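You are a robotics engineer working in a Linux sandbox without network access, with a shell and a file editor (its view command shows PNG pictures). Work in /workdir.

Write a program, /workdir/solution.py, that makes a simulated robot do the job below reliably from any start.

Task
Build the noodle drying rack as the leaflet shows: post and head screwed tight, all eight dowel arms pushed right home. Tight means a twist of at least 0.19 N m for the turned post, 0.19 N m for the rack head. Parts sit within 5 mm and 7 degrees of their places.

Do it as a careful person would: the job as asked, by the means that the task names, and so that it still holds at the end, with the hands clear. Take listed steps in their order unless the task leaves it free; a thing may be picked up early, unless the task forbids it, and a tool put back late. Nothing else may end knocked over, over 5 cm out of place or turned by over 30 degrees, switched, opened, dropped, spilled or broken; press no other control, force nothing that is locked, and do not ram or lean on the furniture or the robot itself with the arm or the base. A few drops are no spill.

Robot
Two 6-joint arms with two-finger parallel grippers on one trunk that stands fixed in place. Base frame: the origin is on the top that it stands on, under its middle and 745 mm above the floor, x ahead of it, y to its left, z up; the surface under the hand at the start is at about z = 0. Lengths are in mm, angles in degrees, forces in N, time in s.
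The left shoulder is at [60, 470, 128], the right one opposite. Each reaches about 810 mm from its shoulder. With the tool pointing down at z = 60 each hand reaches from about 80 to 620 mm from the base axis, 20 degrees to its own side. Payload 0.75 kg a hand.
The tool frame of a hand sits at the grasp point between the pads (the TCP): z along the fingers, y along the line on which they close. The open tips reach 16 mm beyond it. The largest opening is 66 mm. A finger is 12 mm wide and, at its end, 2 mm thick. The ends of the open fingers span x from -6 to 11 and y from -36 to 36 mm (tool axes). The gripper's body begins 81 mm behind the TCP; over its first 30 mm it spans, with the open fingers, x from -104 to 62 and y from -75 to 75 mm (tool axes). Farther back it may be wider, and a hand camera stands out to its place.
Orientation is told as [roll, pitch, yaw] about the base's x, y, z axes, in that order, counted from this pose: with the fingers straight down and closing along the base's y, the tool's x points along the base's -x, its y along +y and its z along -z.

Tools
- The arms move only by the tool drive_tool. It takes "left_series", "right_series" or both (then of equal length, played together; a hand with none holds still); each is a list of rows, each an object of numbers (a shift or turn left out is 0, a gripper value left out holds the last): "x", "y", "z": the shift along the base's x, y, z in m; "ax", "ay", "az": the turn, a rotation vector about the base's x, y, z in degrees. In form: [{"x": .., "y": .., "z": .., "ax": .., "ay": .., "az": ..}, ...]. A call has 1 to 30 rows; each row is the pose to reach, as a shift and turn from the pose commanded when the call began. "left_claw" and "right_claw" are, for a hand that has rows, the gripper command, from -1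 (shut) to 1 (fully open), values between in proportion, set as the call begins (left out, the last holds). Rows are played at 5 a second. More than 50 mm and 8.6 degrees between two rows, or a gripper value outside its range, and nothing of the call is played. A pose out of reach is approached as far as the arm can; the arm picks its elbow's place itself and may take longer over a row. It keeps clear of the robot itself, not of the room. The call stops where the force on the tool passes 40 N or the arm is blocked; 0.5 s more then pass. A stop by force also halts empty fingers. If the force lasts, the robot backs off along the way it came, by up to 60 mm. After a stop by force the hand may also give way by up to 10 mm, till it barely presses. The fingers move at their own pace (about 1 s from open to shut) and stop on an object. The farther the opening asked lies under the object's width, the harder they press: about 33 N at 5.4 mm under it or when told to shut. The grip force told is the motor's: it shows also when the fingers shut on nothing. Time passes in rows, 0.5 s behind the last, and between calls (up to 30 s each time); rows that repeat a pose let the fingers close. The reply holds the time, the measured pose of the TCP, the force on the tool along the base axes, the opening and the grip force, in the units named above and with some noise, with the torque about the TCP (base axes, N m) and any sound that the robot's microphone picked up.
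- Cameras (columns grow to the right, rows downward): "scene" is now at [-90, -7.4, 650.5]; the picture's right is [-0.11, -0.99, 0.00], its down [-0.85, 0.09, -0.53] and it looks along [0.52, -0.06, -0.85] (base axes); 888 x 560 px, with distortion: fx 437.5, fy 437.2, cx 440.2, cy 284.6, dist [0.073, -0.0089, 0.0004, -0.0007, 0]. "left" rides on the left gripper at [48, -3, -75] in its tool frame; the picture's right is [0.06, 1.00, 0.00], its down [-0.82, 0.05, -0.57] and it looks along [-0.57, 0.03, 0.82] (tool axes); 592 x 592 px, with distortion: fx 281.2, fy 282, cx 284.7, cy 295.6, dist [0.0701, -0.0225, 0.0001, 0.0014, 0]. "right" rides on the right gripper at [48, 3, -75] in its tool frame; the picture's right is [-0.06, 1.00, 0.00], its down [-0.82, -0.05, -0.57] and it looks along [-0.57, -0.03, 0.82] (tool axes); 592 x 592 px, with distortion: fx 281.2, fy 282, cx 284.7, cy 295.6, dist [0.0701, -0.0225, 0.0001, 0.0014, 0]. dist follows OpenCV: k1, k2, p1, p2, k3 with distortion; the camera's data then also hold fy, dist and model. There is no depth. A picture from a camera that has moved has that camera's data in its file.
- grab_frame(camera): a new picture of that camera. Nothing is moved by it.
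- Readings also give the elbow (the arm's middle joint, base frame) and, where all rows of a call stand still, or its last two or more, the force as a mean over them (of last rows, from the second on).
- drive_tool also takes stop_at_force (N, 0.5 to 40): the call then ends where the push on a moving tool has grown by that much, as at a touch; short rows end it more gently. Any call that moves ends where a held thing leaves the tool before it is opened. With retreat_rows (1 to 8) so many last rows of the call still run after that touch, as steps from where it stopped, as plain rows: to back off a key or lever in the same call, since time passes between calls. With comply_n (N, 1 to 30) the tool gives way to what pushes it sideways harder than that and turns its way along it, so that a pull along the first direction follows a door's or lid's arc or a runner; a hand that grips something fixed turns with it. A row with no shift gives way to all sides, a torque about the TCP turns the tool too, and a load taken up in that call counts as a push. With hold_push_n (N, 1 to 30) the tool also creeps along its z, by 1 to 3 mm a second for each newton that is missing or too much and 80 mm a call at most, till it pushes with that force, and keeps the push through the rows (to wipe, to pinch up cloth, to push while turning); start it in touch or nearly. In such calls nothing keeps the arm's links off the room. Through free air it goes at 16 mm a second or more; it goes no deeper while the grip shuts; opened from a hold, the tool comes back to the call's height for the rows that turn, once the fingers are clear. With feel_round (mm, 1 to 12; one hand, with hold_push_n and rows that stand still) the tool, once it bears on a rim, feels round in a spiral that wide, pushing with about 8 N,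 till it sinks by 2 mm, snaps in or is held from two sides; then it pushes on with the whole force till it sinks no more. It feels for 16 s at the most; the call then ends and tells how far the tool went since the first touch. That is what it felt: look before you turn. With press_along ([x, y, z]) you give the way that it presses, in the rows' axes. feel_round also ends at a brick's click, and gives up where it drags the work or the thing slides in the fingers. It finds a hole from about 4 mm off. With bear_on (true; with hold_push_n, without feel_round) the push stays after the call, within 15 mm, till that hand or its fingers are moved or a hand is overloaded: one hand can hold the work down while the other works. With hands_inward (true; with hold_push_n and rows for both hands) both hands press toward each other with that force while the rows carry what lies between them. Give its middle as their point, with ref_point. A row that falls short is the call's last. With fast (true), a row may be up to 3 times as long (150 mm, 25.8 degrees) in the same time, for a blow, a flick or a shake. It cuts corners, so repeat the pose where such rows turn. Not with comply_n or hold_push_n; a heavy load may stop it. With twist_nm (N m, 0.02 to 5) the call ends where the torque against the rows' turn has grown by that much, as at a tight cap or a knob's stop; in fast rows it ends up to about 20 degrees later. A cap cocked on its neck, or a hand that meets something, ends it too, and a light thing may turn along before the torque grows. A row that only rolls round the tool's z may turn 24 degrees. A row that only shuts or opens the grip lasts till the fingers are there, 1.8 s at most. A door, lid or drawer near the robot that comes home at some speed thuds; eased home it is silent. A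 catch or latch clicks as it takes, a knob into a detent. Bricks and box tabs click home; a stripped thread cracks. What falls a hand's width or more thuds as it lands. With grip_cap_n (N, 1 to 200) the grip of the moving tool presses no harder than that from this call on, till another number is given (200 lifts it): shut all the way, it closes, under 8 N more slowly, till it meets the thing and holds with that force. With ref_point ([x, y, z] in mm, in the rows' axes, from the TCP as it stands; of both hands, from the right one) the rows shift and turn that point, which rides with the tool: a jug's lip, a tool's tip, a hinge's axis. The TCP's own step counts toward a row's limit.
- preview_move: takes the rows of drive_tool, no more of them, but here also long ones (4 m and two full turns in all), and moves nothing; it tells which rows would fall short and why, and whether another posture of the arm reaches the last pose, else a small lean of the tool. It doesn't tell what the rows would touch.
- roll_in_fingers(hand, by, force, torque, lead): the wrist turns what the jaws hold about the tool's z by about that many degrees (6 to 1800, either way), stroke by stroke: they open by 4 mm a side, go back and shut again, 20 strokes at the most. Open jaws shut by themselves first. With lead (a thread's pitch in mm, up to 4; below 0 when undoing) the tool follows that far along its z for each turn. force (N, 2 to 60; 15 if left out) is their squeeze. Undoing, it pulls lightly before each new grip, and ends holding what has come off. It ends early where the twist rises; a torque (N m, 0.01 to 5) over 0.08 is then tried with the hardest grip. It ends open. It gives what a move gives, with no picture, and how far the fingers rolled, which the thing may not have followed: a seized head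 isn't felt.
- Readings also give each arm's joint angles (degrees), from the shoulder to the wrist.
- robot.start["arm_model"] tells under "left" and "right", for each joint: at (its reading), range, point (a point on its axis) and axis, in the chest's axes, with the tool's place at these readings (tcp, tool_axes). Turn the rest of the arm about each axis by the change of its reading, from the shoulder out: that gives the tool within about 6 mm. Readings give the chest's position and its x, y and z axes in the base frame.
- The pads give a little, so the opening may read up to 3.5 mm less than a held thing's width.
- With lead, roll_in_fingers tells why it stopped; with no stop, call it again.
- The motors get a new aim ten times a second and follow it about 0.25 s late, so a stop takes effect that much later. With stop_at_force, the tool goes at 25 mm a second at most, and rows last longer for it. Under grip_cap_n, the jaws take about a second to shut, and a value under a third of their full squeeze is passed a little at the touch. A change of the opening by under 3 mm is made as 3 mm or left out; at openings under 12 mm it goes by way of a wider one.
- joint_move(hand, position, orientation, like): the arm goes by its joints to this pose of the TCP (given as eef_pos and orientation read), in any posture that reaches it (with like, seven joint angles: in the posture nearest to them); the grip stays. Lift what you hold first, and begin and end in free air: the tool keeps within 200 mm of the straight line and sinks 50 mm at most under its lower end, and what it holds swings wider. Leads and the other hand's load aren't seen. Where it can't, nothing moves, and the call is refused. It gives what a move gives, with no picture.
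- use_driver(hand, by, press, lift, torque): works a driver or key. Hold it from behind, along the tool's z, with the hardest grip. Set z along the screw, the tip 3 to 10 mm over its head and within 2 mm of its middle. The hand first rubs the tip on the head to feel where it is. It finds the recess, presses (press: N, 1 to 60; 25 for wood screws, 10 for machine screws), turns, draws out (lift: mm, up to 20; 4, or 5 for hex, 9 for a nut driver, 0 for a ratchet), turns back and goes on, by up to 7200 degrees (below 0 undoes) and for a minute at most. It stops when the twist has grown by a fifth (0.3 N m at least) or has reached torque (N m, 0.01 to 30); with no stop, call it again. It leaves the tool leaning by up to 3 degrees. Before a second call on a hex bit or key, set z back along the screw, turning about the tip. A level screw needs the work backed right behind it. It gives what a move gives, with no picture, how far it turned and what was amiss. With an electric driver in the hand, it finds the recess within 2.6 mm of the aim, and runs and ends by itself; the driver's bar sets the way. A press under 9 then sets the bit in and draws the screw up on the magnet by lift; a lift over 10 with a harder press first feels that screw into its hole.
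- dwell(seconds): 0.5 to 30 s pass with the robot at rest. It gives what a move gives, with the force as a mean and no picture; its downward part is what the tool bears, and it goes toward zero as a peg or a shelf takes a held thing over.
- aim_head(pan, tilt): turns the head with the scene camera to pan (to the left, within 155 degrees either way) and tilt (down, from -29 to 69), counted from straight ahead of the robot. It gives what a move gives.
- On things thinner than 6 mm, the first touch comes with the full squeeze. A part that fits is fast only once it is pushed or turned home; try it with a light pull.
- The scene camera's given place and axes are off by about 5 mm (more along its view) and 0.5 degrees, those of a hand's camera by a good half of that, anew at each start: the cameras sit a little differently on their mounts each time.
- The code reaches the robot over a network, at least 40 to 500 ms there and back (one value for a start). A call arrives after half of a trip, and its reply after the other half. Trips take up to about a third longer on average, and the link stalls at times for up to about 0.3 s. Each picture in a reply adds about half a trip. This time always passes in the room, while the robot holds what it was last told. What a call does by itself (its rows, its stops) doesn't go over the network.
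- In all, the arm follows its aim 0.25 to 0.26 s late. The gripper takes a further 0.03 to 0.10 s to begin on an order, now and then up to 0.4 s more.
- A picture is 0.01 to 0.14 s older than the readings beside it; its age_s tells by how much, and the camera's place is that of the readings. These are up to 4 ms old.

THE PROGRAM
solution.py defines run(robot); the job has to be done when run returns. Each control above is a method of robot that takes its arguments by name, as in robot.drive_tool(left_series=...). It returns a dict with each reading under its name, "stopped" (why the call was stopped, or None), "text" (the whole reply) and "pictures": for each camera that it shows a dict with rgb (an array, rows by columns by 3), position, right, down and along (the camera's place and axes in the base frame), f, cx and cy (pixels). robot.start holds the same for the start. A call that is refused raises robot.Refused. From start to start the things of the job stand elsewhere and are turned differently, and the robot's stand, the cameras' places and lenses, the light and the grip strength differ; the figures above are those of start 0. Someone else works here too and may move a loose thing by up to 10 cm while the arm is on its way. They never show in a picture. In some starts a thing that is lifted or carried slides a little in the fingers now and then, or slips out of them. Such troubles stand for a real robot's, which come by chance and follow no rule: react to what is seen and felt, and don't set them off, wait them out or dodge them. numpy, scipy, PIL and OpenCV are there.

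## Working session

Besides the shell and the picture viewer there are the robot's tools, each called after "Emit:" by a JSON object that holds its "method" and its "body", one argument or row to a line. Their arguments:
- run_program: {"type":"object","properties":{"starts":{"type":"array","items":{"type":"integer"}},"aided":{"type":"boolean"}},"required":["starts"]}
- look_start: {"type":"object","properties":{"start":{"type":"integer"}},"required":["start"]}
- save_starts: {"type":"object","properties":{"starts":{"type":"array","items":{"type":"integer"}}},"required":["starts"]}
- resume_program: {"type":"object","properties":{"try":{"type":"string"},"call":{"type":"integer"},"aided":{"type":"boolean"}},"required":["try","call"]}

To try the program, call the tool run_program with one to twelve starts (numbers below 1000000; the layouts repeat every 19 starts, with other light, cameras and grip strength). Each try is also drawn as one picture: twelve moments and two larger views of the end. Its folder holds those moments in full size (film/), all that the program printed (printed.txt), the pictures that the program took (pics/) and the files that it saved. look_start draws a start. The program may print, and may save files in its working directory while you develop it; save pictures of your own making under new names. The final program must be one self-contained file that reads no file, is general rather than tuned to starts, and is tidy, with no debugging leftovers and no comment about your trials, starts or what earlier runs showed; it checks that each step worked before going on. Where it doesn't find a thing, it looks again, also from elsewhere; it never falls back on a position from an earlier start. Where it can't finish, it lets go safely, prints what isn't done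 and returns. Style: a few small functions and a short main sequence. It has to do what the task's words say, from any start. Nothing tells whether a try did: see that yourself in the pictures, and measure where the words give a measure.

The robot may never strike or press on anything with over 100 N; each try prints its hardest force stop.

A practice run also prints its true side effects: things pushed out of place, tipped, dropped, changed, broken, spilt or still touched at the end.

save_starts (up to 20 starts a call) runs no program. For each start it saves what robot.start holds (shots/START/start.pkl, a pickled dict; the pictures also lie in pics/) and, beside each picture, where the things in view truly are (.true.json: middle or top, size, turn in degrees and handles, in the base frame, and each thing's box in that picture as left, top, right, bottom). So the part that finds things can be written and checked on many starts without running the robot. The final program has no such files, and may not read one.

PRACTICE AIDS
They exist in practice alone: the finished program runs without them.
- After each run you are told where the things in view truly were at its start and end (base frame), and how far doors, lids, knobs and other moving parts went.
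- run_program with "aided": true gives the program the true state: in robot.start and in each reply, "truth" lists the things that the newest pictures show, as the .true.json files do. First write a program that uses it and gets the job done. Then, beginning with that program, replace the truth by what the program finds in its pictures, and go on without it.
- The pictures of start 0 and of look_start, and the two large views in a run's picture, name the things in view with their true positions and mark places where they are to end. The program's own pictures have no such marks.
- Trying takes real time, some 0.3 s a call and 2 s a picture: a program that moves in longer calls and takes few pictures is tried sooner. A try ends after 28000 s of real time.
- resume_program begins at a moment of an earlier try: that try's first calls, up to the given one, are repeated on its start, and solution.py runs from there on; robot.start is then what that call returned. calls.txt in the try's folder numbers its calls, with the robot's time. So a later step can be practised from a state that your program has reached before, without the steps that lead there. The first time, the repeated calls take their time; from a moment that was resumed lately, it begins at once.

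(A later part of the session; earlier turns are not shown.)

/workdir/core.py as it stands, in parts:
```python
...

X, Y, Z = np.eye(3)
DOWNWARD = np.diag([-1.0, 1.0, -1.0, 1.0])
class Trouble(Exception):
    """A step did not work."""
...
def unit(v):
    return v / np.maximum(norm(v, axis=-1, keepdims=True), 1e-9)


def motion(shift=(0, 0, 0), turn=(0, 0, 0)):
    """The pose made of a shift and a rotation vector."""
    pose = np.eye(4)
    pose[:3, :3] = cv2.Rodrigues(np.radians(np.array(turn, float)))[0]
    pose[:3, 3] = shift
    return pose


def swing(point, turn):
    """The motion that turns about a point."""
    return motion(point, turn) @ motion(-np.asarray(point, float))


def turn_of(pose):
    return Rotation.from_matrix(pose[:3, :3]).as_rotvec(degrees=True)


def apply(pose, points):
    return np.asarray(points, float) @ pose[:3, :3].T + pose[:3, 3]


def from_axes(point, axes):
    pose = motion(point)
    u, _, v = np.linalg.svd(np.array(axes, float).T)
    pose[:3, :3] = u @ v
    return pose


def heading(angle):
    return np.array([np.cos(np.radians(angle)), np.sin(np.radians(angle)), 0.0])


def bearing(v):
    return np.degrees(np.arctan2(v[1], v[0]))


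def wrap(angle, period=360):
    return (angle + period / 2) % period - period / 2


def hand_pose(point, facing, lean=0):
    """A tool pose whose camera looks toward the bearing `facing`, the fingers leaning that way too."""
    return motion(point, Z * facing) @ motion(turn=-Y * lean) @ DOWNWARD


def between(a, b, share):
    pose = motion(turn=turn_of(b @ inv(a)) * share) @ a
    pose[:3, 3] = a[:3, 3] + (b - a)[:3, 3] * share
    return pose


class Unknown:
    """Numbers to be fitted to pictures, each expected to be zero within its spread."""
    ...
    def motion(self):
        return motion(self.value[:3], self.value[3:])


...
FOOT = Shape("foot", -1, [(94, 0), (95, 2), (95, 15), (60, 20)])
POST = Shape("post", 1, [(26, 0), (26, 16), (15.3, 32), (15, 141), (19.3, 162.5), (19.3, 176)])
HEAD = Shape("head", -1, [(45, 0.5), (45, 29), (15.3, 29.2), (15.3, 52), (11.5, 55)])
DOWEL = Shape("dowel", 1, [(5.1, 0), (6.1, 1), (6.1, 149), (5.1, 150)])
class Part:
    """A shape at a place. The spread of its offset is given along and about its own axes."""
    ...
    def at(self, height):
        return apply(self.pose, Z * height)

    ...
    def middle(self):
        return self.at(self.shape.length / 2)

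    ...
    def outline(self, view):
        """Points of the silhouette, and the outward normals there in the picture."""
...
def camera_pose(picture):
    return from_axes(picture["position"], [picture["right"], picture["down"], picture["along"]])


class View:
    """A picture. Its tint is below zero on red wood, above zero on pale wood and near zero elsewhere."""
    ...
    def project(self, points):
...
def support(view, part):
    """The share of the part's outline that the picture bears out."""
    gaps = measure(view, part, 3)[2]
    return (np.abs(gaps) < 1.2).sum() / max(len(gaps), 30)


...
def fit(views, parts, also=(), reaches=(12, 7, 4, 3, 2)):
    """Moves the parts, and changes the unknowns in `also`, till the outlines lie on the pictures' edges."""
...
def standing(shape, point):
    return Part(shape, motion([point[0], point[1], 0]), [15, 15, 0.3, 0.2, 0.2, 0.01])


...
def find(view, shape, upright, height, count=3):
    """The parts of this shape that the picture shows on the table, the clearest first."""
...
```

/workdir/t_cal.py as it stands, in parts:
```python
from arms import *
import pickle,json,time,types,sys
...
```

```bash
cd /workdir && cp arms.py arms_old.py && cp exp.py exp_old.py && sed -i 's/from arms import/from arms_old import/' exp_old.py && cat > arms.py <<'EOF'
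from core import *
# ---------------------------------------------------------------- arms

JOINTS = [0, 1, 3, 4, 5, 6]
OPEN = 66.0
WRIST = 200.0
FRICTION = np.array([0.1, 0.55, 0.18, 0.05, 0.1, 0.1])
STIFFNESS = np.array([3.0, 4.6, 4.0, 0.6, 1.8, 0.2])


class Arm:
    """One arm. Its true pose is its reading plus joint offsets that are fitted to its camera's pictures.

    The joints are soft: `lag` is how far they come to rest from their command in free air,
    and `sense` tells the way each of them moved last.
    """

    def __init__(self, robot, name):
        self.robot, self.name = robot, name
        self.side = 1 if name == "left" else -1
        model, chest = robot.start["arm_model"][name], np.array(robot.start["chest position"])
        self.zero = np.array(model["at"])[JOINTS]
        self.limits = np.array(model["range"])[JOINTS].T
        self.pivots = np.array(model["point"])[JOINTS] + chest
        self.axes = unit(np.array(model["axis"])[JOINTS])
        self.zero_pose = from_axes(model["tcp"] + chest, model["tool_axes"])
        self.camera = inv(self.zero_pose) @ camera_pose(robot.start["pictures"][name])
        self.offsets = Unknown([2.5, 0.7, 0.7, 2.5, 2.5, 2.5])
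        self.mount = Unknown([2.5, 2.5, 2.5, 0.4, 0.4, 0.4])
        self.sense, self.lag = np.zeros(6), np.zeros(6)
        self.read(robot.start)
        self.command = self.forward(self.joints)

    def read(self, reply):
        told = motion(reply[self.name + "_eef_pos"])
        told[:3, :3] = Rotation.from_euler("xyz", reply[self.name + "_orientation"], degrees=True).as_matrix()
        self.joints = self.solve(told @ DOWNWARD, np.array(reply[self.name + "_joint angles"])[JOINTS])[0]
        self.width = reply[self.name + "_width"]
        self.force = np.array(reply.get(self.name + "_mean force", reply[self.name + "_wrist_force"]))
        self.twist = -told[:3, 2] @ reply[self.name + "_torque"]

    def links(self, joints):
        poses = [np.eye(4)]
        for pivot, axis, angle in zip(self.pivots, self.axes, joints - self.zero):
            poses.append(poses[-1] @ swing(pivot, axis * angle))
        return np.array(poses[1:])

    def forward(self, joints):
        return self.links(joints)[-1] @ self.zero_pose

    def slopes(self, joints):
        """The tool's pose, and how it shifts and turns per radian of each joint."""
        links = self.links(joints)
        pose = links[-1] @ self.zero_pose
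        axes = np.einsum("nij,nj->ni", links[:, :3, :3], self.axes)
        pivots = np.einsum("nij,nj->ni", links[:, :3, :3], self.pivots) + links[:, :3, 3]
        return pose, np.c_[np.cross(axes, pose[:3, 3] - pivots), WRIST * axes]

    def solve(self, goal, joints):
        """The joint angles for a pose, found from nearby ones, and by how much they miss it."""
        for _ in range(40):
            pose, slopes = self.slopes(joints)
            miss = np.r_[(goal - pose)[:3, 3], WRIST * np.radians(turn_of(goal @ inv(pose)))]
            if norm(miss) < 0.03:
                break
            step = np.degrees(np.linalg.solve(slopes @ slopes.T + 100 * np.eye(6), slopes @ miss))
            joints = np.clip(joints + step * min(1, 25 / np.abs(step).max()), *self.limits)
        return joints, norm(miss)

    @property
    def pose(self):
        return self.forward(self.joints + self.offsets.value)

    def posture(self, goal):
        """The motor angles for a true pose, with the elbow up and the wrist unflipped; None if out of reach."""
        wrist = apply(goal, -Z * WRIST) - self.pivots[0]
        for forearm, roll in ((0, 0), (0, 120), (0, -120), (90, -60), (-90, 60), (90, 120), (-90, -120)):
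            joints, miss = self.solve(goal, np.array([-self.side * bearing(wrist), 10, 90, forearm, 70, roll]))
            joints = joints - self.offsets.value
            if miss < 1 and joints[4] > 15 and (np.abs(joints - self.limits) > 1).all():
                return joints
        return None

    def line(self, goal, step=20, count=None):
        """The motor angles along a straight line to a true pose."""
        now, path = self.pose, [self.joints]
        count = count or int(min(30, max(norm((goal - now)[:3, 3]) / step, norm(turn_of(goal @ inv(now))) / 6) + 1))
        for i in range(count):
            joints = self.solve(between(now, goal, (i + 1) / count), path[-1] + self.offsets.value)[0]
            path.append(joints - self.offsets.value)
        return np.array(path[1:])

    def bend(self, force):
        """How far the joints must be aimed beyond a thing to push it with this force."""
        return self.slopes(self.joints)[1][:, :3] @ force / 1000 / STIFFNESS

    def commands(self, path):
        """The poses to command so that the motors reach these angles in spite of lag and friction."""
        poses = []
        for last, joints in zip([self.joints, *path], path):
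            self.sense = np.clip(self.sense + (joints - last) / 0.15, -1, 1)
            poses.append(self.forward(joints + self.lag + FRICTION * self.sense))
        return poses

    def rows(self, poses, opening=None):
        """This arm's arguments of drive_tool."""
        steps = [np.r_[(pose - self.command)[:3, 3] / 1000, turn_of(pose @ inv(self.command))] for pose in poses]
        self.command = poses[-1]
        rows = {self.name + "_series": [dict(zip(("x", "y", "z", "ax", "ay", "az"), s.tolist())) for s in steps]}
        if opening is not None:
            rows[self.name + "_claw"] = 2 * opening / OPEN - 1
        return rows

    def call(self, control, **arguments):
        reply = getattr(self.robot, control)(**arguments)
        for arm in (self, self.other):
            arm.read(reply)
            if reply["stopped"] and arm.name + "_series" in arguments:
                arm.command = arm.forward(arm.joints)
        dbg(reply["stopped"] and ("   !", reply["stopped"]))
        return reply

    def drive(self, poses, opening=None, **options):
        return self.call("drive_tool", **self.rows(poses, opening), **options)

    def grip(self, opening):
        self.drive([self.command], opening)

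    def press(self, goal, force=(0, 0, 0), step=4, opening=None):
        """Aims at a true pose in touch with something, and beyond it so as to push with a force."""
        self.drive(self.commands(self.line(goal, step) + self.bend(force)), opening)

    def follow(self, path, opening=None):
        """Drives through motor angles in free air."""
        self.drive(self.commands(path), opening)
        self.lag = self.solve(self.command, self.joints)[0] - self.joints - FRICTION * self.sense

    def move(self, goal, step=20, opening=None):
        self.follow(self.line(goal, step), opening)

    def settle(self, goal, within=2.0, point=(0, 0, 0), tries=6):
        """Moves to a true pose and corrects until the tool's `point` is that near to its place."""
        for i in range(tries):
            miss = norm(apply(goal, point) - apply(self.pose, point))
            if miss < within and norm(turn_of(goal @ inv(self.pose))) < 1.5:
                break
            self.move(goal if miss > 5 else between(self.pose, goal, 0.8))
        dbg(('  settle', self.name, i, apply(self.pose, point) - apply(goal, point)))

    def travel(self, goal, opening=None):
        """Moves joint by joint through free air."""
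        end = self.posture(goal)
        if end is None:
            raise Trouble(f"the {self.name} hand cannot reach {goal[:3, 3].round()}")
        count = int(np.abs(end - self.joints).max() / 6 + 1)
        while True:
            path = np.linspace(self.joints, end, count + 1)
            poses = [self.forward(joints) for joints in path]
            if all(norm((b - a)[:3, 3]) < 32 and norm(turn_of(b @ inv(a))) < 6.5 for a, b in zip(poses, poses[1:])):
                break
            count += 1
        for chunk in np.array_split(path[1:], count // 24 + 1):
            self.follow(chunk, opening)

    def confirm(self):
        """Makes the robot's commanded pose the very one that is kept here."""
        angles = Rotation.from_matrix((self.command @ DOWNWARD)[:3, :3]).as_euler("xyz", degrees=True)
        self.call("joint_move", hand=self.name, position=self.command[:3, 3].tolist(), orientation=angles.tolist(),
                  like=np.insert(self.joints, 2, 0).tolist())

    def look(self):
        return View(self.robot.grab_frame(camera=self.name)["pictures"][self.name], self.mount, self)


def aim(view, parts):
    """Turns a hand camera's view so that the parts fall roughly where its picture shows them."""
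    drawn = np.zeros(view.tint.shape, np.float32)
    for part in parts:
        points = part.outline(view)[0]
        if len(points) > 10:
            cv2.fillConvexPoly(drawn, cv2.convexHull(view.project(points).astype(np.int32)), part.shape.tint)
    seen = cv2.copyMakeBorder(np.clip(view.tint, -0.15, 0.15), *[50] * 4, cv2.BORDER_CONSTANT)
    right, down = np.array(cv2.minMaxLoc(cv2.matchTemplate(seen, drawn, cv2.TM_CCORR))[3]) - 50
    turn = view.arm.camera[:3, :3] @ np.degrees([down, -right, 0]) / (1.25 * view.focal[0])
    view.play.value += np.r_[swing(view.arm.camera[:3, 3], turn)[:3, 3], turn]
EOF
python3 - <<'EOF'
s=open('/workdir/core.py').read()
if 'def dbg' not in s:
    s=s.replace('''X, Y, Z = np.eye(3)''','''from debug import dbg
X, Y, Z = np.eye(3)''',1)
    open('/workdir/core.py','w').write(s)
EOF
cat > debug.py <<'EOF'
import numpy as np
np.set_printoptions(suppress=True,precision=1,linewidth=200)
def dbg(*a):
    if len(a)==1:
        if not a[0]: return
        a=a[0] if isinstance(a[0],tuple) else a
    print(*[round(float(x),2) if isinstance(x,(float,np.floating)) else x for x in a])
EOF
cat > exp.py <<'EOF'
from arms import *
import pickle
class Spy:
    """counts calls and keeps the last reply"""
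    def __init__(s,robot,n=0): s.r=robot; s.n=n; s.start=robot.start; s.Refused=robot.Refused; s.last=robot.start
    def __getattr__(s,k):
        f=getattr(s.r,k)
        def g(**a):
            s.n+=1; r=f(**a); s.last=r; return r
        return g
    def __reduce__(s): return (int,())
def save(name,robot,*state):
    pickle.dump((robot.n,state),open(f'ck_{name}.pkl','wb')); print('== checkpoint',name,'call',robot.n)
def load(robot,run,name):
    n,state=pickle.load(open(f'/workdir/runs/{run}/ck_{name}.pkl','rb')); robot=Spy(robot,n)
    for s in state:
        if hasattr(s,'robot'): s.robot=robot
        for a in getattr(s,'arms',()): a.robot=robot
    return (robot,*state)
def mkarms(robot):
    L,R=Arm(robot,'left'),Arm(robot,'right'); L.other=R;R.other=L; return L,R
def park(a): a.travel(hand_pose([270,a.side*560,330],-a.side*60))
def scene(robot,sm): return View(robot.grab_frame(camera='scene')['pictures']['scene'],sm)
def calibrate(robot,L,R):
    sm=Unknown([3,3,5,.5,.5,.5])
    for a in(L,R): park(a)
    sv=scene(robot,sm)
    parts=find(sv,FOOT,1,12,1)+find(sv,HEAD,1,22,1)+find(sv,POST,0,23,1)+find(sv,DOWEL,0,20,10)[:8]
    views=[sv]
    for a in(L,R):
        s=a.side; c=np.mean([p.middle for p in parts[3:] if p.middle[1]*s>0],axis=0)*[1,1,0]
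        for face,back,z,lean in((-90,-10,200,0),(-20,30,190,-10),(-160,80,180,5),(60,100,200,-15),(-90,30,150,15)):
            face=face*s
            a.travel(hand_pose(c-heading(face)*back+Z*z,face,lean))
            v=a.look(); aim(v,parts); views.append(v)
            fit(views,parts,[u for w in views for u in w.unknowns],reaches=(16,10,5))
        park(a)
    fit(views,parts,[u for w in views for u in w.unknowns],reaches=(6,4,3,2,2))
    for a in(L,R): print(a.name,a.offsets.value,a.mount.value)
    print(sm.value,[p.middle for p in parts[:3]])
    return sm,parts
def err(a,g): return np.r_[(a.pose-g)[:3,3],turn_of(a.pose@inv(g))]
def up(T,h): return motion(Z*h)@T
def say(a,tag=''):
    r=a.robot.last
    extra=[l for l in r['text'].split('\n') if not l.startswith(('left','right','time_s','chest','head pan','stopped'))]
    print(tag,'t',r.get('time_s'),'p',a.pose[:3,3],'z',(a.pose[:3,2]*57.3)[:2],'F',a.force,'tw %.2f'%a.twist,'w',a.width,'roll',round(a.joints[5]),extra or '')
def tru(robot,*names):
    for t in robot.last.get('truth',[]):
        if any(n in t['name'] for n in names): print('     T',t['name'],t['centre'],'yaw',t['yaw'],'tilt',t['tilt'],t['foot_top_z'])
def inhand(a,shape,T,spread=(3,3,5,4,4,.01)):
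    v=a.look(); p=Part(shape,T,spread); fit([v],[p]); return p,v
EOF
cat > solution.py <<'EOF'
import sys; sys.path.insert(0,'/workdir')
from exp import *
def run(robot):
    robot=Spy(robot)
    L,R=mkarms(robot); sm,parts=calibrate(robot,L,R)
    foot,head,post=parts[:3]; a=L
    save('cal',robot,L,R,sm,parts)
    g=hand_pose(foot.at(42),-60); a.travel(up(g,120),40); a.move(up(g,50)); v=a.look(); fit([v],[foot]); g=hand_pose(foot.at(42),-60)
    a.settle(up(g,25),2); a.settle(g,2); a.grip(0); say(a,'grip'); a.look()
    g=hand_pose([200,-12,42],-60); a.press(g,step=10); say(a,'drag'); tru(robot,'foot')
    a.grip(40); a.move(up(a.pose,100)); v=a.look(); foot=standing(FOOT,[200,-12]); fit([v],[foot]); print(foot.at(0)); a.grip(66); tru(robot,'foot')
    g=hand_pose(post.at(115)+2*Z,bearing(post.axis)+180,25)
    a.travel(up(g,200)); a.move(up(g,80)); v=a.look(); post=find(v,POST,0,23,1)[0]; print(post.middle,post.axis,post.support)
    g=hand_pose(post.at(115)+2*Z,bearing(post.axis)+180,25)
    a.settle(up(g,25),3); a.settle(g,3); a.grip(0); say(a,'grip')
    held=inv(a.pose)@post.pose
    a.settle(up(a.pose,130),10)
    best=[]
    for az in range(0,360,15):
        T=motion([400,220,0],Z*az)@inv(held); q=a.posture(T)
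        if q is not None and a.posture(up(T,80)) is not None: best.append((abs(wrap(bearing(T[:3,2])+75)),T))
    T=min(best,key=lambda b:b[0])[1]
    a.travel(up(T,80)); a.settle(up(T,15),3); a.press(up(T,-12)); say(a,'down'); print(err(a,T)); tru(robot,'post')
    a.press(a.pose); a.grip(66); say(a,'open'); tru(robot,'post')
    a.move(motion(-a.pose[:3,2]*70+Z*20)@a.pose); a.move(up(a.pose,120)); 
    post=standing(POST,[400,220]); g=hand_pose(post.at(176),0)
    a.travel(up(g,80)); a.settle(up(g,45),3);  v=a.look(); fit([v],[post]); print('post',post.pose[:3,3],support(v,post))
    g=hand_pose(post.at(176),0)
    a.settle(up(g,20),2); a.settle(g,1.5); a.grip(0); say(a,'grip'); tru(robot,'post')
    held=inv(a.pose)@post.pose
    a.settle(up(a.pose,70),10); 
    g=motion(foot.at(40),Z*60)@inv(held); print(a.posture(g))
    a.travel(up(g,25)); a.confirm(); say(a,'confirm'); a.settle(up(g,12),2,held[:3,3]); v=a.look(); fit([v],[foot]); print('foot',foot.pose[:3,3],support(v,foot))
    p=Part(POST,a.pose@held,(3,3,5,4,4,.01)); fit([v],[p]); print(p.offset.value,support(v,p)); held=inv(v.tool)@p.pose; print(held[:3,3])
    g=motion(foot.at(40),Z*60)@inv(held)
    a.settle(up(g,5),1,held[:3,3]); say(a,'above'); tru(robot,'post','foot'); print((a.pose@held)[:3,3])
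    a.press(up(g,-12)); say(a,'down'); tru(robot,'post','foot'); print((a.pose@held)[:3,3])
    save('onstud',robot,L,R,sm,parts,foot,held)
    z0=a.pose[2,3]; face=60
    for k in range(10):
        P=a.commands(a.line(hand_pose(a.pose[:3,3],face))[-1:]+a.bend(-Z*6))[-1]
        a.drive([a.command,P]+[P@motion(turn=Z*t) for t in np.linspace(0,270,13)[1:]],0,twist_nm=0.15); say(a,'turn'); tru(robot,'post','foot')
        if robot.last['stopped']: break
        g=hand_pose([*a.pose[:2,3],z0-.94*(k+1)],face-270)
        P=a.commands(a.line(g)[-1:])[-1]
        a.drive([P]); a.drive([P]+[P@motion(turn=-Z*t) for t in np.linspace(0,270,13)[1:]],50); say(a,'back'); tru(robot,'post','foot')
    save('seat',robot,L,R,sm,parts,foot,held)
EOF
```

```text
(no output)
```

Emit:
{"method": "run_program", "body": {
  "starts": [0],
  "aided": true
}}

```text
start 0: the program ran to its end; ended at 268 s after 115 calls; force stops 0; side effects: none; picture: runs/012_start0/film.png
truly, at the start (base frame, mm): noodle rack foot middle [260.0, 13.0, 20.0], turned 165.0 degrees; dowel arm middle [190.0, 326.0, 20.0], turned 6.0 degrees; dowel arm middle [195.0, 283.0, 20.0], turned 6.0 degrees; dowel arm middle [200.0, 241.0, 20.0], turned 6.0 degrees; dowel arm middle [205.0, 196.0, 20.0], turned 6.0 degrees; dowel arm middle [168.0, -180.0, 20.0], turned 1.0 degrees; dowel arm middle [169.0, -223.0, 20.0], turned 1.0 degrees; dowel arm middle [170.0, -266.0, 20.0], turned 1.0 degrees; dowel arm middle [171.0, -309.0, 20.0], turned 1.0 degrees; turned post middle [453.0, 318.0, 23.0], turned 85.0 degrees; rack head middle [327.0, -314.0, 28.0], turned -118.0 degrees; rack leaflet middle [524.0, -404.0, 133.0], turned -90.0 degrees; dowel rest middle [170.0, -246.0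, 10.0], turned -89.0 degrees; dowel rest middle [198.0, 261.0, 10.0], turned -84.0 degrees
truly, at the end (base frame, mm): noodle rack foot middle [218.0, -1.0, 20.0], turned -146.0 degrees; dowel arm middle [190.0, 326.0, 20.0], turned 6.0 degrees; dowel arm middle [195.0, 283.0, 20.0], turned 6.0 degrees; dowel arm middle [200.0, 241.0, 20.0], turned 6.0 degrees; dowel arm middle [205.0, 196.0, 20.0], turned 6.0 degrees; dowel arm middle [168.0, -180.0, 20.0], turned 1.0 degrees; dowel arm middle [169.0, -223.0, 20.0], turned 1.0 degrees; dowel arm middle [170.0, -266.0, 20.0], turned 1.0 degrees; dowel arm middle [171.0, -309.0, 20.0], turned 1.0 degrees; turned post middle [218.0, -1.0, 121.0], turned -149.0 degrees; rack head middle [327.0, -314.0, 28.0], turned -118.0 degrees; dowel rest middle [170.0, -246.0, 10.0], turned -89.0 degrees; dowel rest middle [198.0, 261.0, 10.0], turned -84.0 degrees; rack leaflet middle [524.0, -404.0, 133.0], turned -90.0 degrees
40.0]
     T turned post [219.0, -6.0, 121.0] yaw -107.0 tilt 0 [27.0, 216.0]
turn t 222.7 p [216.8  -6.1 192.1] z [-0.4  1.3] F [ 0.9 -2.2  1.1] tw -0.31 w 33.6 roll -139 
     T noodle rack foot [220.0, -6.0, 20.0] yaw 29.0 tilt 0 [0.0, 40.0]
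     T turned post [220.0, -6.0, 121.0] yaw 25.0 tilt 0 [26.0, 215.0]
back t 227.1 p [215.4  -5.5 204. ] z [-0.1 -0.3] F [  4.  -11.4   1.7] tw 0.08 w 50.4 roll 129 
     T noodle rack foot [220.0, -5.0, 20.0] yaw 27.0 tilt 0 [0.0, 40.0]
     T turned post [220.0, -5.0, 121.0] yaw 23.0 tilt 0 [26.0, 215.0]
turn t 232.6 p [215.9  -5.1 192.8] z [-0.3  1.2] F [-2.6  5.5 -0.2] tw -0.07 w 33.8 roll -140 
     T noodle rack foot [220.0, -5.0, 20.0] yaw 173.0 tilt 0 [0.0, 40.0]
     T turned post [220.0, -5.0, 121.0] yaw 169.0 tilt 0 [26.0, 215.0]
back t 236.9 p [214.3  -5.2 203.6] z [ 0.  -0.5] F [  3.6 -10.2   2.1] tw -0.04 w 49.7 roll 129 
     T noodle rack foot [219.0, -5.0, 20.0] yaw 172.0 tilt 0 [0.0, 40.0]
     T turned post [219.0, -5.0, 121.0] yaw 168.0 tilt 0 [26.0, 215.0]
turn t 244.0 p [215.2  -4.9 194.7] z [-0.2  1. ] F [  3.8 -12.    5.8] tw -0.28 w 34.3 roll -139 
     T noodle rack foot [219.0, -4.0, 20.0] yaw -56.0 tilt 0 [0.0, 40.0]
     T turned post [219.0, -4.0, 121.0] yaw -60.0 tilt 0 [26.0, 215.0]
back t 248.5 p [214.1  -4.7 201. ] z [-0.  -0.3] F [ 3.  -8.6 -0.5] tw 0.04 w 50.4 roll 129 
     T noodle rack foot [219.0, -5.0, 20.0] yaw -58.0 tilt 0 [0.0, 40.0]
     T turned post [219.0, -5.0, 121.0] yaw -61.0 tilt 0 [26.0, 215.0]
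turn t 253.4 p [214.6  -3.1 190.8] z [-0.3  1.4] F [-0.2 -1.8  0.7] tw -0.15 w 33.4 roll -139 
     T noodle rack foot [219.0, -3.0, 20.0] yaw 73.0 tilt 0 [0.0, 40.0]
     T turned post [219.0, -3.0, 121.0] yaw 69.0 tilt 0 [26.0, 215.0]
back t 257.8 p [213.2  -2.5 201.5] z [-0.1 -0.4] F [  4.5 -11.8   3.2] tw -0.03 w 50.4 roll 129 
     T noodle rack foot [218.0, -3.0, 20.0] yaw 72.0 tilt 0 [0.0, 40.0]
     T turned post [218.0, -3.0, 121.0] yaw 68.0 tilt 0 [26.0, 215.0]
turn t 263.5 p [213.9  -1.1 191.7] z [-0.3  1.4] F [ 1.6 -2.5  2.3] tw -0.14 w 33.6 roll -139 
     T noodle rack foot [218.0, -1.0, 20.0] yaw -145.0 tilt 0 [0.0, 40.0]
     T turned post [218.0, -1.0, 121.0] yaw -149.0 tilt 0 [26.0, 215.0]
back t 267.8 p [211.9  -1.3 200.7] z [-0.2 -0.4] F [  4.1 -11.6   2.3] tw -0.03 w 50.4 roll 129 
     T noodle rack foot [218.0, -1.0, 20.0] yaw -146.0 tilt 0 [0.0, 40.0]
     T turned post [218.0, -1.0, 121.0] yaw -149.0 tilt 0 [26.0, 215.0]
== checkpoint seat call 115
```

```bash
cd /workdir && head -85 runs/012_start0/printed.txt | cut -c1-200
```

```text
left [ 2.1  0.1 -0.2 -2.9 -2.   2.5] [ 0.9  2.8  3.8 -0.3 -0.2 -0.2]
right [ 0.5  0.2 -0.3 -1.8 -0.6  1.9] [ 0.7 -0.4 -0.7 -0.1  0.3  0.2]
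[-3.  -4.9 -0.9 -0.1  0.1  0.6] [array([263. ,  12.2,  10.1]), array([ 329.1, -316.2,   27.6]), array([457.2, 311.2,  22.7])]
== checkpoint cal call 31
  settle left 3 [-0.2  0.3 -0.4]
  settle left 2 [-0.3  0.2  0.5]
grip t 106.0 p [257.5  10.7  43.8] z [0.1 0.1] F [-4.9 10.2  2.1] tw 0.01 w 7.2 roll 4 
drag t 108.2 p [227.   -4.2  43.9] z [0.8 0.1] F [ 3.2 10.2  3.8] tw -0.02 w 7.2 roll 11 
     T noodle rack foot [230.0, -4.0, 20.0] yaw 165.0 tilt 0 [0.0, 40.0]
[218.7  -9.1   0.8]
     T noodle rack foot [222.0, -7.0, 20.0] yaw 165.0 tilt 0 [0.0, 40.0]
[456.3 305.7  22.9] [ 0.1  1.  -0. ] 0.6141078838174274
  settle left 1 [-1.7  1.3 -0.1]
  settle left 1 [-1.1  0.1  0.8]
grip t 123.7 p [457.3 332.7  23.9] z [ -2.  -24.2] F [-0.9  0.7  4.7] tw 0.02 w 28.1 roll -108 
  settle left 1 [ 1.2 -1.4 -8. ]
  settle left 1 [1.1 1.3 1.3]
down t 138.0 p [405.7 223.6 114.2] z [ 14.7 -51.5] F [-4.8  3.  13.7] tw 0.01 w 27.6 roll 41 
[ 4.9  1.4 -0.7 -2.1 -0.5  1.4]
     T turned post [404.0, 228.0, 95.0] yaw 101.0 tilt 0 [0.0, 189.0]
open t 140.2 p [407.3 224.3 114.7] z [ 15.2 -51.7] F [ 0.8 -0.8  3.7] tw -0.01 w 66.0 roll 40 
     T turned post [404.0, 228.0, 95.0] yaw 101.0 tilt 0 [0.0, 189.0]
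  settle left 1 [ 0.8  0.3 -0.4]
post [407.  222.3   0.1] 0.5947368421052631
  settle left 3 [ 0.6 -0.8  0.7]
  settle left 2 [-1.1  0.3 -0.4]
grip t 156.4 p [406.4 222.5 176.1] z [-0.1 -0. ] F [-4.5  3.2 -0.3] tw -0.03 w 36.2 roll 33 
     T turned post [404.0, 228.0, 95.0] yaw 101.0 tilt 0 [0.0, 189.0]
  settle left 1 [ 1.3 -0.4  0. ]
[ 69.6  32.6  44.2   2.9 105.1 129.3]
confirm t 162.8 p [213.8 -12.8 234.4] z [0.2 1.3] F [0.2 3.4 1.7] tw 0.01 w 36.2 roll 130 
  settle left 3 [-1.2 -0.  -1. ]
foot [220.6 -10.1   0.3] 0.628175519630485
[ 0.7 -0.8  2.  -0.1 -0.4 -0. ] 0.776
[ -1.    0.1 174.1]
  settle left 5 [ 1.2 -0.5  2. ]
above t 170.7 p [221.5 -10.1 221.4] z [-0.  -0.5] F [  5.2 -14.4   5. ] tw 0.00 w 36.2 roll 129 
     T noodle rack foot [222.0, -7.0, 20.0] yaw 165.0 tilt 0 [0.0, 40.0]
     T turned post [224.0, -8.0, 139.0] yaw 162.0 tilt 0 [45.0, 234.0]
[221.8 -10.6  47.3]
down t 172.4 p [219.   -9.4 207.9] z [-0.  -0.9] F [  5.5 -15.4  10.4] tw -0.08 w 36.2 roll 129 
     T noodle rack foot [222.0, -8.0, 20.0] yaw 165.0 tilt 0 [0.0, 40.0]
     T turned post [222.0, -8.0, 126.0] yaw 161.0 tilt 0 [31.0, 220.0]
[219.3 -11.2  33.8]
== checkpoint onstud call 85
turn t 176.8 p [219.4  -9.  206.4] z [0.1 0.1] F [ 0.5 -0.7  5.1] tw -0.10 w 36.0 roll -140 
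     T noodle rack foot [222.0, -8.0, 20.0] yaw 165.0 tilt 0 [0.0, 40.0]
     T turned post [222.0, -8.0, 125.0] yaw -108.0 tilt 0 [30.0, 219.0]
back t 181.1 p [218.5  -9.6 205.9] z [-0.1 -0. ] F [  4.5 -11.2   5. ] tw -0.04 w 50.2 roll 129 
     T noodle rack foot [222.0, -8.0, 20.0] yaw 165.0 tilt 0 [0.0, 40.0]
     T turned post [222.0, -8.0, 125.0] yaw -109.0 tilt 0 [30.0, 219.0]
turn t 186.0 p [219.   -8.8 204.8] z [-0.   0.1] F [-1.   6.5  1.6] tw -0.09 w 36.0 roll -140 
     T noodle rack foot [221.0, -7.0, 20.0] yaw 164.0 tilt 0 [0.0, 40.0]
     T turned post [221.0, -7.0, 124.0] yaw -17.0 tilt 0 [29.0, 218.0]
back t 190.3 p [218.6  -9.  205.2] z [-0.1 -0. ] F [-1.8  2.5 -2. ] tw -0.04 w 49.9 roll 129 
     T noodle rack foot [221.0, -7.0, 20.0] yaw 164.0 tilt 0 [0.0, 40.0]
     T turned post [221.0, -7.0, 124.0] yaw -18.0 tilt 0 [29.0, 218.0]
turn t 194.6 p [217.9  -8.3 203.7] z [0.  0.1] F [  5.5 -14.3  14.4] tw -0.10 w 36.0 roll -140 
     T noodle rack foot [220.0, -7.0, 20.0] yaw 164.0 tilt 0 [0.0, 40.0]
     T turned post [220.0, -7.0, 123.0] yaw 73.0 tilt 0 [28.0, 217.0]
back t 198.9 p [216.6  -8.  204.3] z [-0.3  0.1] F [-0.9  1.6 -1.5] tw -0.04 w 49.9 roll 129 
     T noodle rack foot [220.0, -7.0, 20.0] yaw 164.0 tilt 0 [0.0, 40.0]
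     T turned post [220.0, -7.0, 123.0] yaw 73.0 tilt 0 [28.0, 217.0]
turn t 203.8 p [217.8  -7.6 203. ] z [ 0.2 -0.1] F [ 1.5 -4.1  8. ] tw -0.04 w 36.0 roll -140 
     T noodle rack foot [220.0, -6.0, 20.0] yaw 164.0 tilt 0 [0.0, 40.0]
     T turned post [220.0, -6.0, 122.0] yaw 164.0 tilt 0 [27.0, 217.0]
back t 208.1 p [216.7  -8.3 203.4] z [ 0.1 -0.2] F [  3.3 -10.1   5.7] tw -0.03 w 49.9 roll 129 
     T noodle rack foot [220.0, -6.0, 20.0] yaw 164.0 tilt 0 [0.0, 40.0]
     T turned post [220.0, -6.0, 122.0] yaw 163.0 tilt 0 [27.0, 216.0]
turn t 213.3 p [217.4  -7.6 201.6] z [0.  0.1] F [-0.1  3.4  0.8] tw -0.06 w 36.0 roll -140 
     T noodle rack foot [219.0, -6.0, 20.0] yaw 163.0 tilt 0 [0.0, 40.0]
     T turned post [219.0, -6.0, 121.0] yaw -106.0 tilt 0 [27.0, 216.0]
back t 217.7 p [216.6  -7.8 202. ] z [ 0.1 -0. ] F [ 3.6 -8.4  3. ] tw -0.01 w 49.9 roll 129 
     T noodle rack foot [219.0, -6.0, 20.0] yaw 163.0 tilt 0 [0.0, 40.0]
     T turned post [219.0, -6.0, 121.0] yaw -107.0 tilt 0 [27.0, 216.0]
turn t 222.7 p [216.8  -6.1 192.1] z [-0.4  1.3] F [ 0.9 -2.2  1.1] tw -0.31 w 33.6 roll -139 
     T noodle rack foot [220.0, -6.0, 20.0] yaw 29.0 tilt 0 [0.0, 40.0]
     T turned post [220.0, -6.0, 121.0] yaw 25.0 tilt 0 [26.0, 215.0]
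back t 227.1 p [215.4  -5.5 204. ] z [-0.1 -0.3] F [  4.  -11.4   1.7] tw 0.08 w 50.4 roll 129 
     T noodle rack foot [220.0, -5.0, 20.0] yaw 27.0 tilt 0 [0.0, 40.0]
     T turned post [220.0, -5.0, 121.0] yaw 23.0 tilt 0 [26.0, 215.0]
turn t 232.6 p [215.9  -5.1 192.8] z [-0.3  1.2] F [-2.6  5.5 -0.2] tw -0.07 w 33.8 roll -140 
     T noodle rack foot [220.0, -5.0, 20.0] yaw 173.0 tilt 0 [0.0, 40.0]
     T turned post [220.0, -5.0, 121.0] yaw 169.0 tilt 0 [26.0, 215.0]
back t 236.9 p [214.3  -5.2 203.6] z [ 0.  -0.5] F [  3.6 -10.2   2.1] tw -0.04 w 49.7 roll 129 
```

```bash
cd /workdir && sed -i 's/self.twist = -told/self.twist = told/' arms.py && cat > solution.py <<'EOF'
import sys; sys.path.insert(0,'/workdir')
from exp import *
def run(robot):
    robot,L,R,sm,parts,foot,held=load(robot,'012_start0','seat'); a=L
    a.grip(50); a.look()
    def T(): 
        t={x['name']:x for x in robot.last['truth']}; return t['turned post']['yaw'],t['noodle rack foot']['yaw'],t['noodle rack foot']['tilt']
    for push,tw,step,by in((0,None,6,60),(10,None,6,60),(10,.1,4,60),(10,.2,4,60),(10,.3,4,60),(15,.25,4,60),(10,.15,20,160),(12,None,-3,-12),(12,None,-4,-40)):
        a.grip(50); a.settle(hand_pose([*a.pose[:2,3],202],20),2); a.grip(0); say(a,f'--- {push} {tw} {step}'); print(T())
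        P=a.commands(a.line(hand_pose(a.pose[:3,3],20))[-1:]+a.bend(-Z*push))[-1]
        a.drive([P]); say(a,' pushed')
        if tw is None:
            for t in np.arange(step,by+step/2,step):
                a.drive([P@motion(turn=Z*t)]); print('   ',t,'roll %.1f z %.1f tw %.2f'%(a.joints[5],a.pose[2,3],a.twist),T(),a.force)
        else:
            a.drive([P@motion(turn=Z*t) for t in np.arange(step,by+1,step)],twist_nm=tw); say(a,' turn'); print(T())
    a.grip(50)
EOF
```

```text
(no output)
```

Emit:
{"method": "resume_program", "body": {
  "try": "012_start0",
  "call": 115,
  "aided": true
}}

```text
start 0: the program ran to its end; ended at 360 s after 87 calls; force stops 0; side effects: none; picture: runs/013_start0/film.png
truly, at the start (base frame, mm): noodle rack foot middle [260.0, 13.0, 20.0], turned 165.0 degrees; dowel arm middle [190.0, 326.0, 20.0], turned 6.0 degrees; dowel arm middle [195.0, 283.0, 20.0], turned 6.0 degrees; dowel arm middle [200.0, 241.0, 20.0], turned 6.0 degrees; dowel arm middle [205.0, 196.0, 20.0], turned 6.0 degrees; dowel arm middle [168.0, -180.0, 20.0], turned 1.0 degrees; dowel arm middle [169.0, -223.0, 20.0], turned 1.0 degrees; dowel arm middle [170.0, -266.0, 20.0], turned 1.0 degrees; dowel arm middle [171.0, -309.0, 20.0], turned 1.0 degrees; turned post middle [453.0, 318.0, 23.0], turned 85.0 degrees; rack head middle [327.0, -314.0, 28.0], turned -118.0 degrees; rack leaflet middle [524.0, -404.0, 133.0], turned -90.0 degrees; dowel rest middle [170.0, -246.0, 10.0], turned -89.0 degrees; dowel rest middle [198.0, 261.0, 10.0], turned -84.0 degrees
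truly, at the end (base frame, mm): noodle rack foot middle [218.0, 8.0, 20.0], turned 114.0 degrees; dowel arm middle [190.0, 326.0, 20.0], turned 6.0 degrees; dowel arm middle [195.0, 283.0, 20.0], turned 6.0 degrees; dowel arm middle [200.0, 241.0, 20.0], turned 6.0 degrees; dowel arm middle [205.0, 196.0, 20.0], turned 6.0 degrees; dowel arm middle [168.0, -180.0, 20.0], turned 1.0 degrees; dowel arm middle [169.0, -223.0, 20.0], turned 1.0 degrees; dowel arm middle [170.0, -266.0, 20.0], turned 1.0 degrees; dowel arm middle [171.0, -309.0, 20.0], turned 1.0 degrees; turned post middle [218.0, 8.0, 121.0], turned 165.0 degrees; rack head middle [327.0, -314.0, 28.0], turned -118.0 degrees; dowel rest middle [198.0, 261.0, 10.0], turned -84.0 degrees; dowel rest middle [170.0, -246.0, 10.0], turned -89.0 degrees; rack leaflet middle [524.0, -404.0, 133.0], turned -90.0 degrees
  0.5] tw 0.35 w 35.3 roll 32 
(100.0, 104.0, 0)
  settle left 3 [-0.5  0.1  1.9]
--- 15 0.25 4 t 328.8 p [214.    3.9 203.5] z [ 0.2 -0.3] F [-2.   5.1  1.2] tw 0.02 w 36.5 roll 89 
(100.0, 104.0, 0)
 pushed t 329.7 p [213.9   4.  201.2] z [0.  0.2] F [ 1.  -3.9 20.2] tw -0.02 w 36.0 roll 89 
   ! stopped in row 3 (left hand): the torque grew by the amount asked; the commanded pose is now the measured one
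 turn t 330.9 p [214.2   4.5 199. ] z [-0.   0.5] F [ 1.1 -1.4  0.4] tw -0.36 w 35.3 roll 85 
(100.0, 104.0, 0)
  settle left 3 [-0.3 -0.1 -0.9]
--- 10 0.15 20 t 335.5 p [214.    4.3 201.1] z [ 0.1 -0.2] F [  7.  -18.5   4.5] tw -0.02 w 35.8 roll 89 
(100.0, 104.0, 0)
 pushed t 336.3 p [213.7   4.8 201.1] z [0.2 0. ] F [-2.5  4.9  6.9] tw 0.12 w 35.8 roll 89 
   ! stopped in row 2 (left hand): the torque grew by the amount asked; the commanded pose is now the measured one
 turn t 337.3 p [212.6   4.7 197.6] z [-0.3  0.6] F [ 0.8 -1.9  0.4] tw 0.00 w 35.0 roll 87 
(116.0, 114.0, 0)
  settle left 2 [0.5 0.7 1. ]
--- 12 None -3 t 341.3 p [213.6   5.  203.3] z [ 0.3 -0.1] F [ 2.3 -5.8  0.5] tw 0.02 w 36.5 roll 89 
(116.0, 115.0, 0)
 pushed t 342.1 p [213.6   5.1 203.2] z [ 0.4 -0.1] F [-1.7  4.7  9.1] tw -0.08 w 36.5 roll 89 
    -3.0 roll 89.9 z 203.2 tw -0.39 (117.0, 115.0, 0) [ 2.5 -2.7 14.2]
    -6.0 roll 93.1 z 203.1 tw -0.37 (120.0, 115.0, 0) [-1.4  6.6  6.9]
    -9.0 roll 96.4 z 202.8 tw -0.30 (123.0, 115.0, 0) [-1.7  3.7  9.2]
    -12.0 roll 99.6 z 202.8 tw -0.25 (126.0, 115.0, 0) [ 2.9 -6.1 16.9]
  settle left 1 [-0.3  0.2 -1.9]
--- 12 None -4 t 349.2 p [214.1   6.2 200.9] z [0.  0.2] F [ 2.4 -7.3 -1.2] tw 0.02 w 35.8 roll 89 
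(126.0, 114.0, 0)
 pushed t 350.0 p [214.1   6.3 200.6] z [ 0.1 -0.1] F [ 3.2 -8.1 16.9] tw 0.12 w 35.8 roll 89 
    -4.0 roll 91.0 z 200.6 tw -0.23 (128.0, 114.0, 0) [ 2.6 -6.1 15.8]
    -8.0 roll 95.5 z 200.6 tw -0.16 (132.0, 114.0, 0) [-3.5  8.8  7.1]
    -12.0 roll 99.7 z 200.6 tw -0.12 (136.0, 114.0, 0) [-1.2  4.2  9.5]
    -16.0 roll 104.3 z 200.6 tw -0.04 (141.0, 114.0, 0) [-3.7  6.8  9.1]
    -20.0 roll 108.3 z 200.6 tw -0.10 (145.0, 114.0, 0) [-2.9  8.8  6.2]
    -24.0 roll 112.1 z 200.6 tw -0.13 (149.0, 114.0, 0) [-4.1 10.1  6.3]
    -28.0 roll 116.3 z 200.4 tw -0.08 (153.0, 114.0, 0) [-2.6  4.9  7.2]
    -32.0 roll 120.2 z 200.3 tw -0.08 (157.0, 114.0, 0) [-3.9  8.8  5.5]
    -36.0 roll 124.5 z 200.3 tw -0.06 (161.0, 114.0, 0) [-3.5  6.5  6.5]
    -40.0 roll 128.4 z 200.3 tw -0.04 (165.0, 114.0, 0) [-3.8  8.6  5.7]
```

```bash
cd /workdir && cat runs/013_start0/printed.txt | grep -v settle | cut -c1-260
```

```text
--- 0 None 6 t 275.1 p [212.   -2.4 202.3] z [0.  0.1] F [-0.9  1.6  2.3] tw 0.02 w 36.0 roll 90 
(-149.0, -146.0, 0)
 pushed t 276.0 p [212.   -2.4 202.3] z [0.  0.1] F [-1.3  2.5 -0.4] tw 0.10 w 36.0 roll 90 
    6.0 roll 85.4 z 202.1 tw 0.30 (-153.0, -149.0, 0) [ 2.3 -3.7  3.9]
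    12.0 roll 79.5 z 201.7 tw 0.34 (-158.0, -154.0, 0) [ 1.1 -4.4  4.6]
    18.0 roll 73.1 z 201.5 tw 0.23 (-163.0, -159.0, 0) [-2.3  4.6 -1.7]
    24.0 roll 66.6 z 201.3 tw 0.21 (-169.0, -165.0, 0) [ 0.1  1.7 -0.9]
    30.0 roll 60.9 z 201.0 tw 0.24 (-174.0, -170.0, 0) [0.5 0.1 0.1]
    36.0 roll 54.3 z 200.8 tw 0.16 (-179.0, -175.0, 0) [-1.8  4.3 -3.5]
    42.0 roll 49.3 z 200.6 tw 0.30 (177.0, -180.0, 0) [ 1.6 -1.4  1.6]
    48.0 roll 42.7 z 200.4 tw 0.21 (171.0, 175.0, 0) [-4.7 11.2 -6.5]
    54.0 roll 36.7 z 200.2 tw 0.15 (166.0, 169.0, 0) [-5.  13.1 -8.7]
    60.0 roll 30.7 z 200.1 tw 0.21 (160.0, 164.0, 0) [-4.  10.2 -6.6]
--- 10 None 6 t 291.2 p [213.6  -2.2 202.1] z [ 0.2 -0. ] F [ 1.8 -5.1 -0.2] tw -0.00 w 36.0 roll 89 
(160.0, 164.0, 0)
 pushed t 292.1 p [213.6  -2.1 202. ] z [0.2 0.1] F [ 3.7 -8.6 17.7] tw -0.09 w 36.0 roll 89 
    6.0 roll 87.0 z 201.4 tw 0.52 (160.0, 164.0, 0) [-0.6  0.1 11.2]
    12.0 roll 79.3 z 199.3 tw 0.24 (160.0, 164.0, 0) [  3.9 -11.1  15.6]
    18.0 roll 74.9 z 198.8 tw 0.49 (159.0, 162.0, 0) [ 0.1 -5.1 10. ]
    24.0 roll 69.6 z 198.0 tw 0.57 (157.0, 161.0, 0) [ 1.1 -6.5 13.6]
    30.0 roll 63.1 z 197.7 tw 0.53 (155.0, 159.0, 0) [ 3.  -9.1 14.8]
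    36.0 roll 55.8 z 196.8 tw 0.37 (153.0, 157.0, 0) [ 2.1 -7.8 13.5]
    42.0 roll 50.9 z 195.5 tw 0.45 (153.0, 157.0, 0) [-3.6  8.5  3.4]
    48.0 roll 45.1 z 195.0 tw 0.51 (150.0, 153.0, 0) [-2.3  4.7  5.3]
    54.0 roll 39.3 z 194.3 tw 0.52 (146.0, 150.0, 0) [-1.6  4.3  5.1]
    60.0 roll 33.0 z 193.7 tw 0.55 (143.0, 147.0, 0) [ 0.8 -2.3  7.5]
--- 10 0.1 4 t 306.7 p [214.2   0.6 201.9] z [0.2 0. ] F [  4.9 -12.4   2. ] tw -0.01 w 36.0 roll 90 
(143.0, 147.0, 0)
 pushed t 307.6 p [214.1   0.8 201.7] z [ 0.2 -0.2] F [  3.6 -10.9  17.9] tw 0.04 w 36.0 roll 90 
   ! stopped in row 3 (left hand): the torque grew by the amount asked; the commanded pose is now the measured one
 turn t 308.7 p [214.    1.2 200.8] z [ 0.1 -0.1] F [-2.8  7.1 -0.6] tw -0.18 w 35.8 roll 88 
(144.0, 148.0, 0)
--- 10 0.2 4 t 310.8 p [213.9   0.9 201.7] z [ 0.2 -0.2] F [-1.3  4.5 -1.6] tw -0.01 w 36.0 roll 89 
(145.0, 148.0, 0)
 pushed t 311.6 p [213.9   0.9 201.7] z [ 0.2 -0.2] F [ 1.1 -1.9  3. ] tw -0.15 w 36.0 roll 89 
   ! stopped in row 3 (left hand): the torque grew by the amount asked; the commanded pose is now the measured one
 turn t 312.9 p [214.6   1.8 201.4] z [0.4 0. ] F [-2.7  6.6 -0.1] tw -0.22 w 36.0 roll 87 
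(143.0, 147.0, 0)
--- 10 0.3 4 t 315.8 p [214.2   1.6 203. ] z [ 0.3 -0.1] F [ 2.2 -6.8 -0.4] tw -0.00 w 36.2 roll 90 
(143.0, 147.0, 0)
 pushed t 316.6 p [214.2   1.6 203. ] z [ 0.3 -0.1] F [  3.2 -10.7   8.6] tw 0.12 w 36.2 roll 90 
 turn t 322.3 p [216.2   4.4 199.4] z [-1.4  0.8] F [-2.2  5.2  0.5] tw 0.35 w 35.3 roll 32 
(100.0, 104.0, 0)
--- 15 0.25 4 t 328.8 p [214.    3.9 203.5] z [ 0.2 -0.3] F [-2.   5.1  1.2] tw 0.02 w 36.5 roll 89 
(100.0, 104.0, 0)
 pushed t 329.7 p [213.9   4.  201.2] z [0.  0.2] F [ 1.  -3.9 20.2] tw -0.02 w 36.0 roll 89 
   ! stopped in row 3 (left hand): the torque grew by the amount asked; the commanded pose is now the measured one
 turn t 330.9 p [214.2   4.5 199. ] z [-0.   0.5] F [ 1.1 -1.4  0.4] tw -0.36 w 35.3 roll 85 
(100.0, 104.0, 0)
--- 10 0.15 20 t 335.5 p [214.    4.3 201.1] z [ 0.1 -0.2] F [  7.  -18.5   4.5] tw -0.02 w 35.8 roll 89 
(100.0, 104.0, 0)
 pushed t 336.3 p [213.7   4.8 201.1] z [0.2 0. ] F [-2.5  4.9  6.9] tw 0.12 w 35.8 roll 89 
   ! stopped in row 2 (left hand): the torque grew by the amount asked; the commanded pose is now the measured one
 turn t 337.3 p [212.6   4.7 197.6] z [-0.3  0.6] F [ 0.8 -1.9  0.4] tw 0.00 w 35.0 roll 87 
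(116.0, 114.0, 0)
--- 12 None -3 t 341.3 p [213.6   5.  203.3] z [ 0.3 -0.1] F [ 2.3 -5.8  0.5] tw 0.02 w 36.5 roll 89 
(116.0, 115.0, 0)
 pushed t 342.1 p [213.6   5.1 203.2] z [ 0.4 -0.1] F [-1.7  4.7  9.1] tw -0.08 w 36.5 roll 89 
    -3.0 roll 89.9 z 203.2 tw -0.39 (117.0, 115.0, 0) [ 2.5 -2.7 14.2]
    -6.0 roll 93.1 z 203.1 tw -0.37 (120.0, 115.0, 0) [-1.4  6.6  6.9]
    -9.0 roll 96.4 z 202.8 tw -0.30 (123.0, 115.0, 0) [-1.7  3.7  9.2]
    -12.0 roll 99.6 z 202.8 tw -0.25 (126.0, 115.0, 0) [ 2.9 -6.1 16.9]
--- 12 None -4 t 349.2 p [214.1   6.2 200.9] z [0.  0.2] F [ 2.4 -7.3 -1.2] tw 0.02 w 35.8 roll 89 
(126.0, 114.0, 0)
 pushed t 350.0 p [214.1   6.3 200.6] z [ 0.1 -0.1] F [ 3.2 -8.1 16.9] tw 0.12 w 35.8 roll 89 
    -4.0 roll 91.0 z 200.6 tw -0.23 (128.0, 114.0, 0) [ 2.6 -6.1 15.8]
    -8.0 roll 95.5 z 200.6 tw -0.16 (132.0, 114.0, 0) [-3.5  8.8  7.1]
    -12.0 roll 99.7 z 200.6 tw -0.12 (136.0, 114.0, 0) [-1.2  4.2  9.5]
    -16.0 roll 104.3 z 200.6 tw -0.04 (141.0, 114.0, 0) [-3.7  6.8  9.1]
    -20.0 roll 108.3 z 200.6 tw -0.10 (145.0, 114.0, 0) [-2.9  8.8  6.2]
    -24.0 roll 112.1 z 200.6 tw -0.13 (149.0, 114.0, 0) [-4.1 10.1  6.3]
    -28.0 roll 116.3 z 200.4 tw -0.08 (153.0, 114.0, 0) [-2.6  4.9  7.2]
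    -32.0 roll 120.2 z 200.3 tw -0.08 (157.0, 114.0, 0) [-3.9  8.8  5.5]
    -36.0 roll 124.5 z 200.3 tw -0.06 (161.0, 114.0, 0) [-3.5  6.5  6.5]
    -40.0 roll 128.4 z 200.3 tw -0.04 (165.0, 114.0, 0) [-3.8  8.6  5.7]
```

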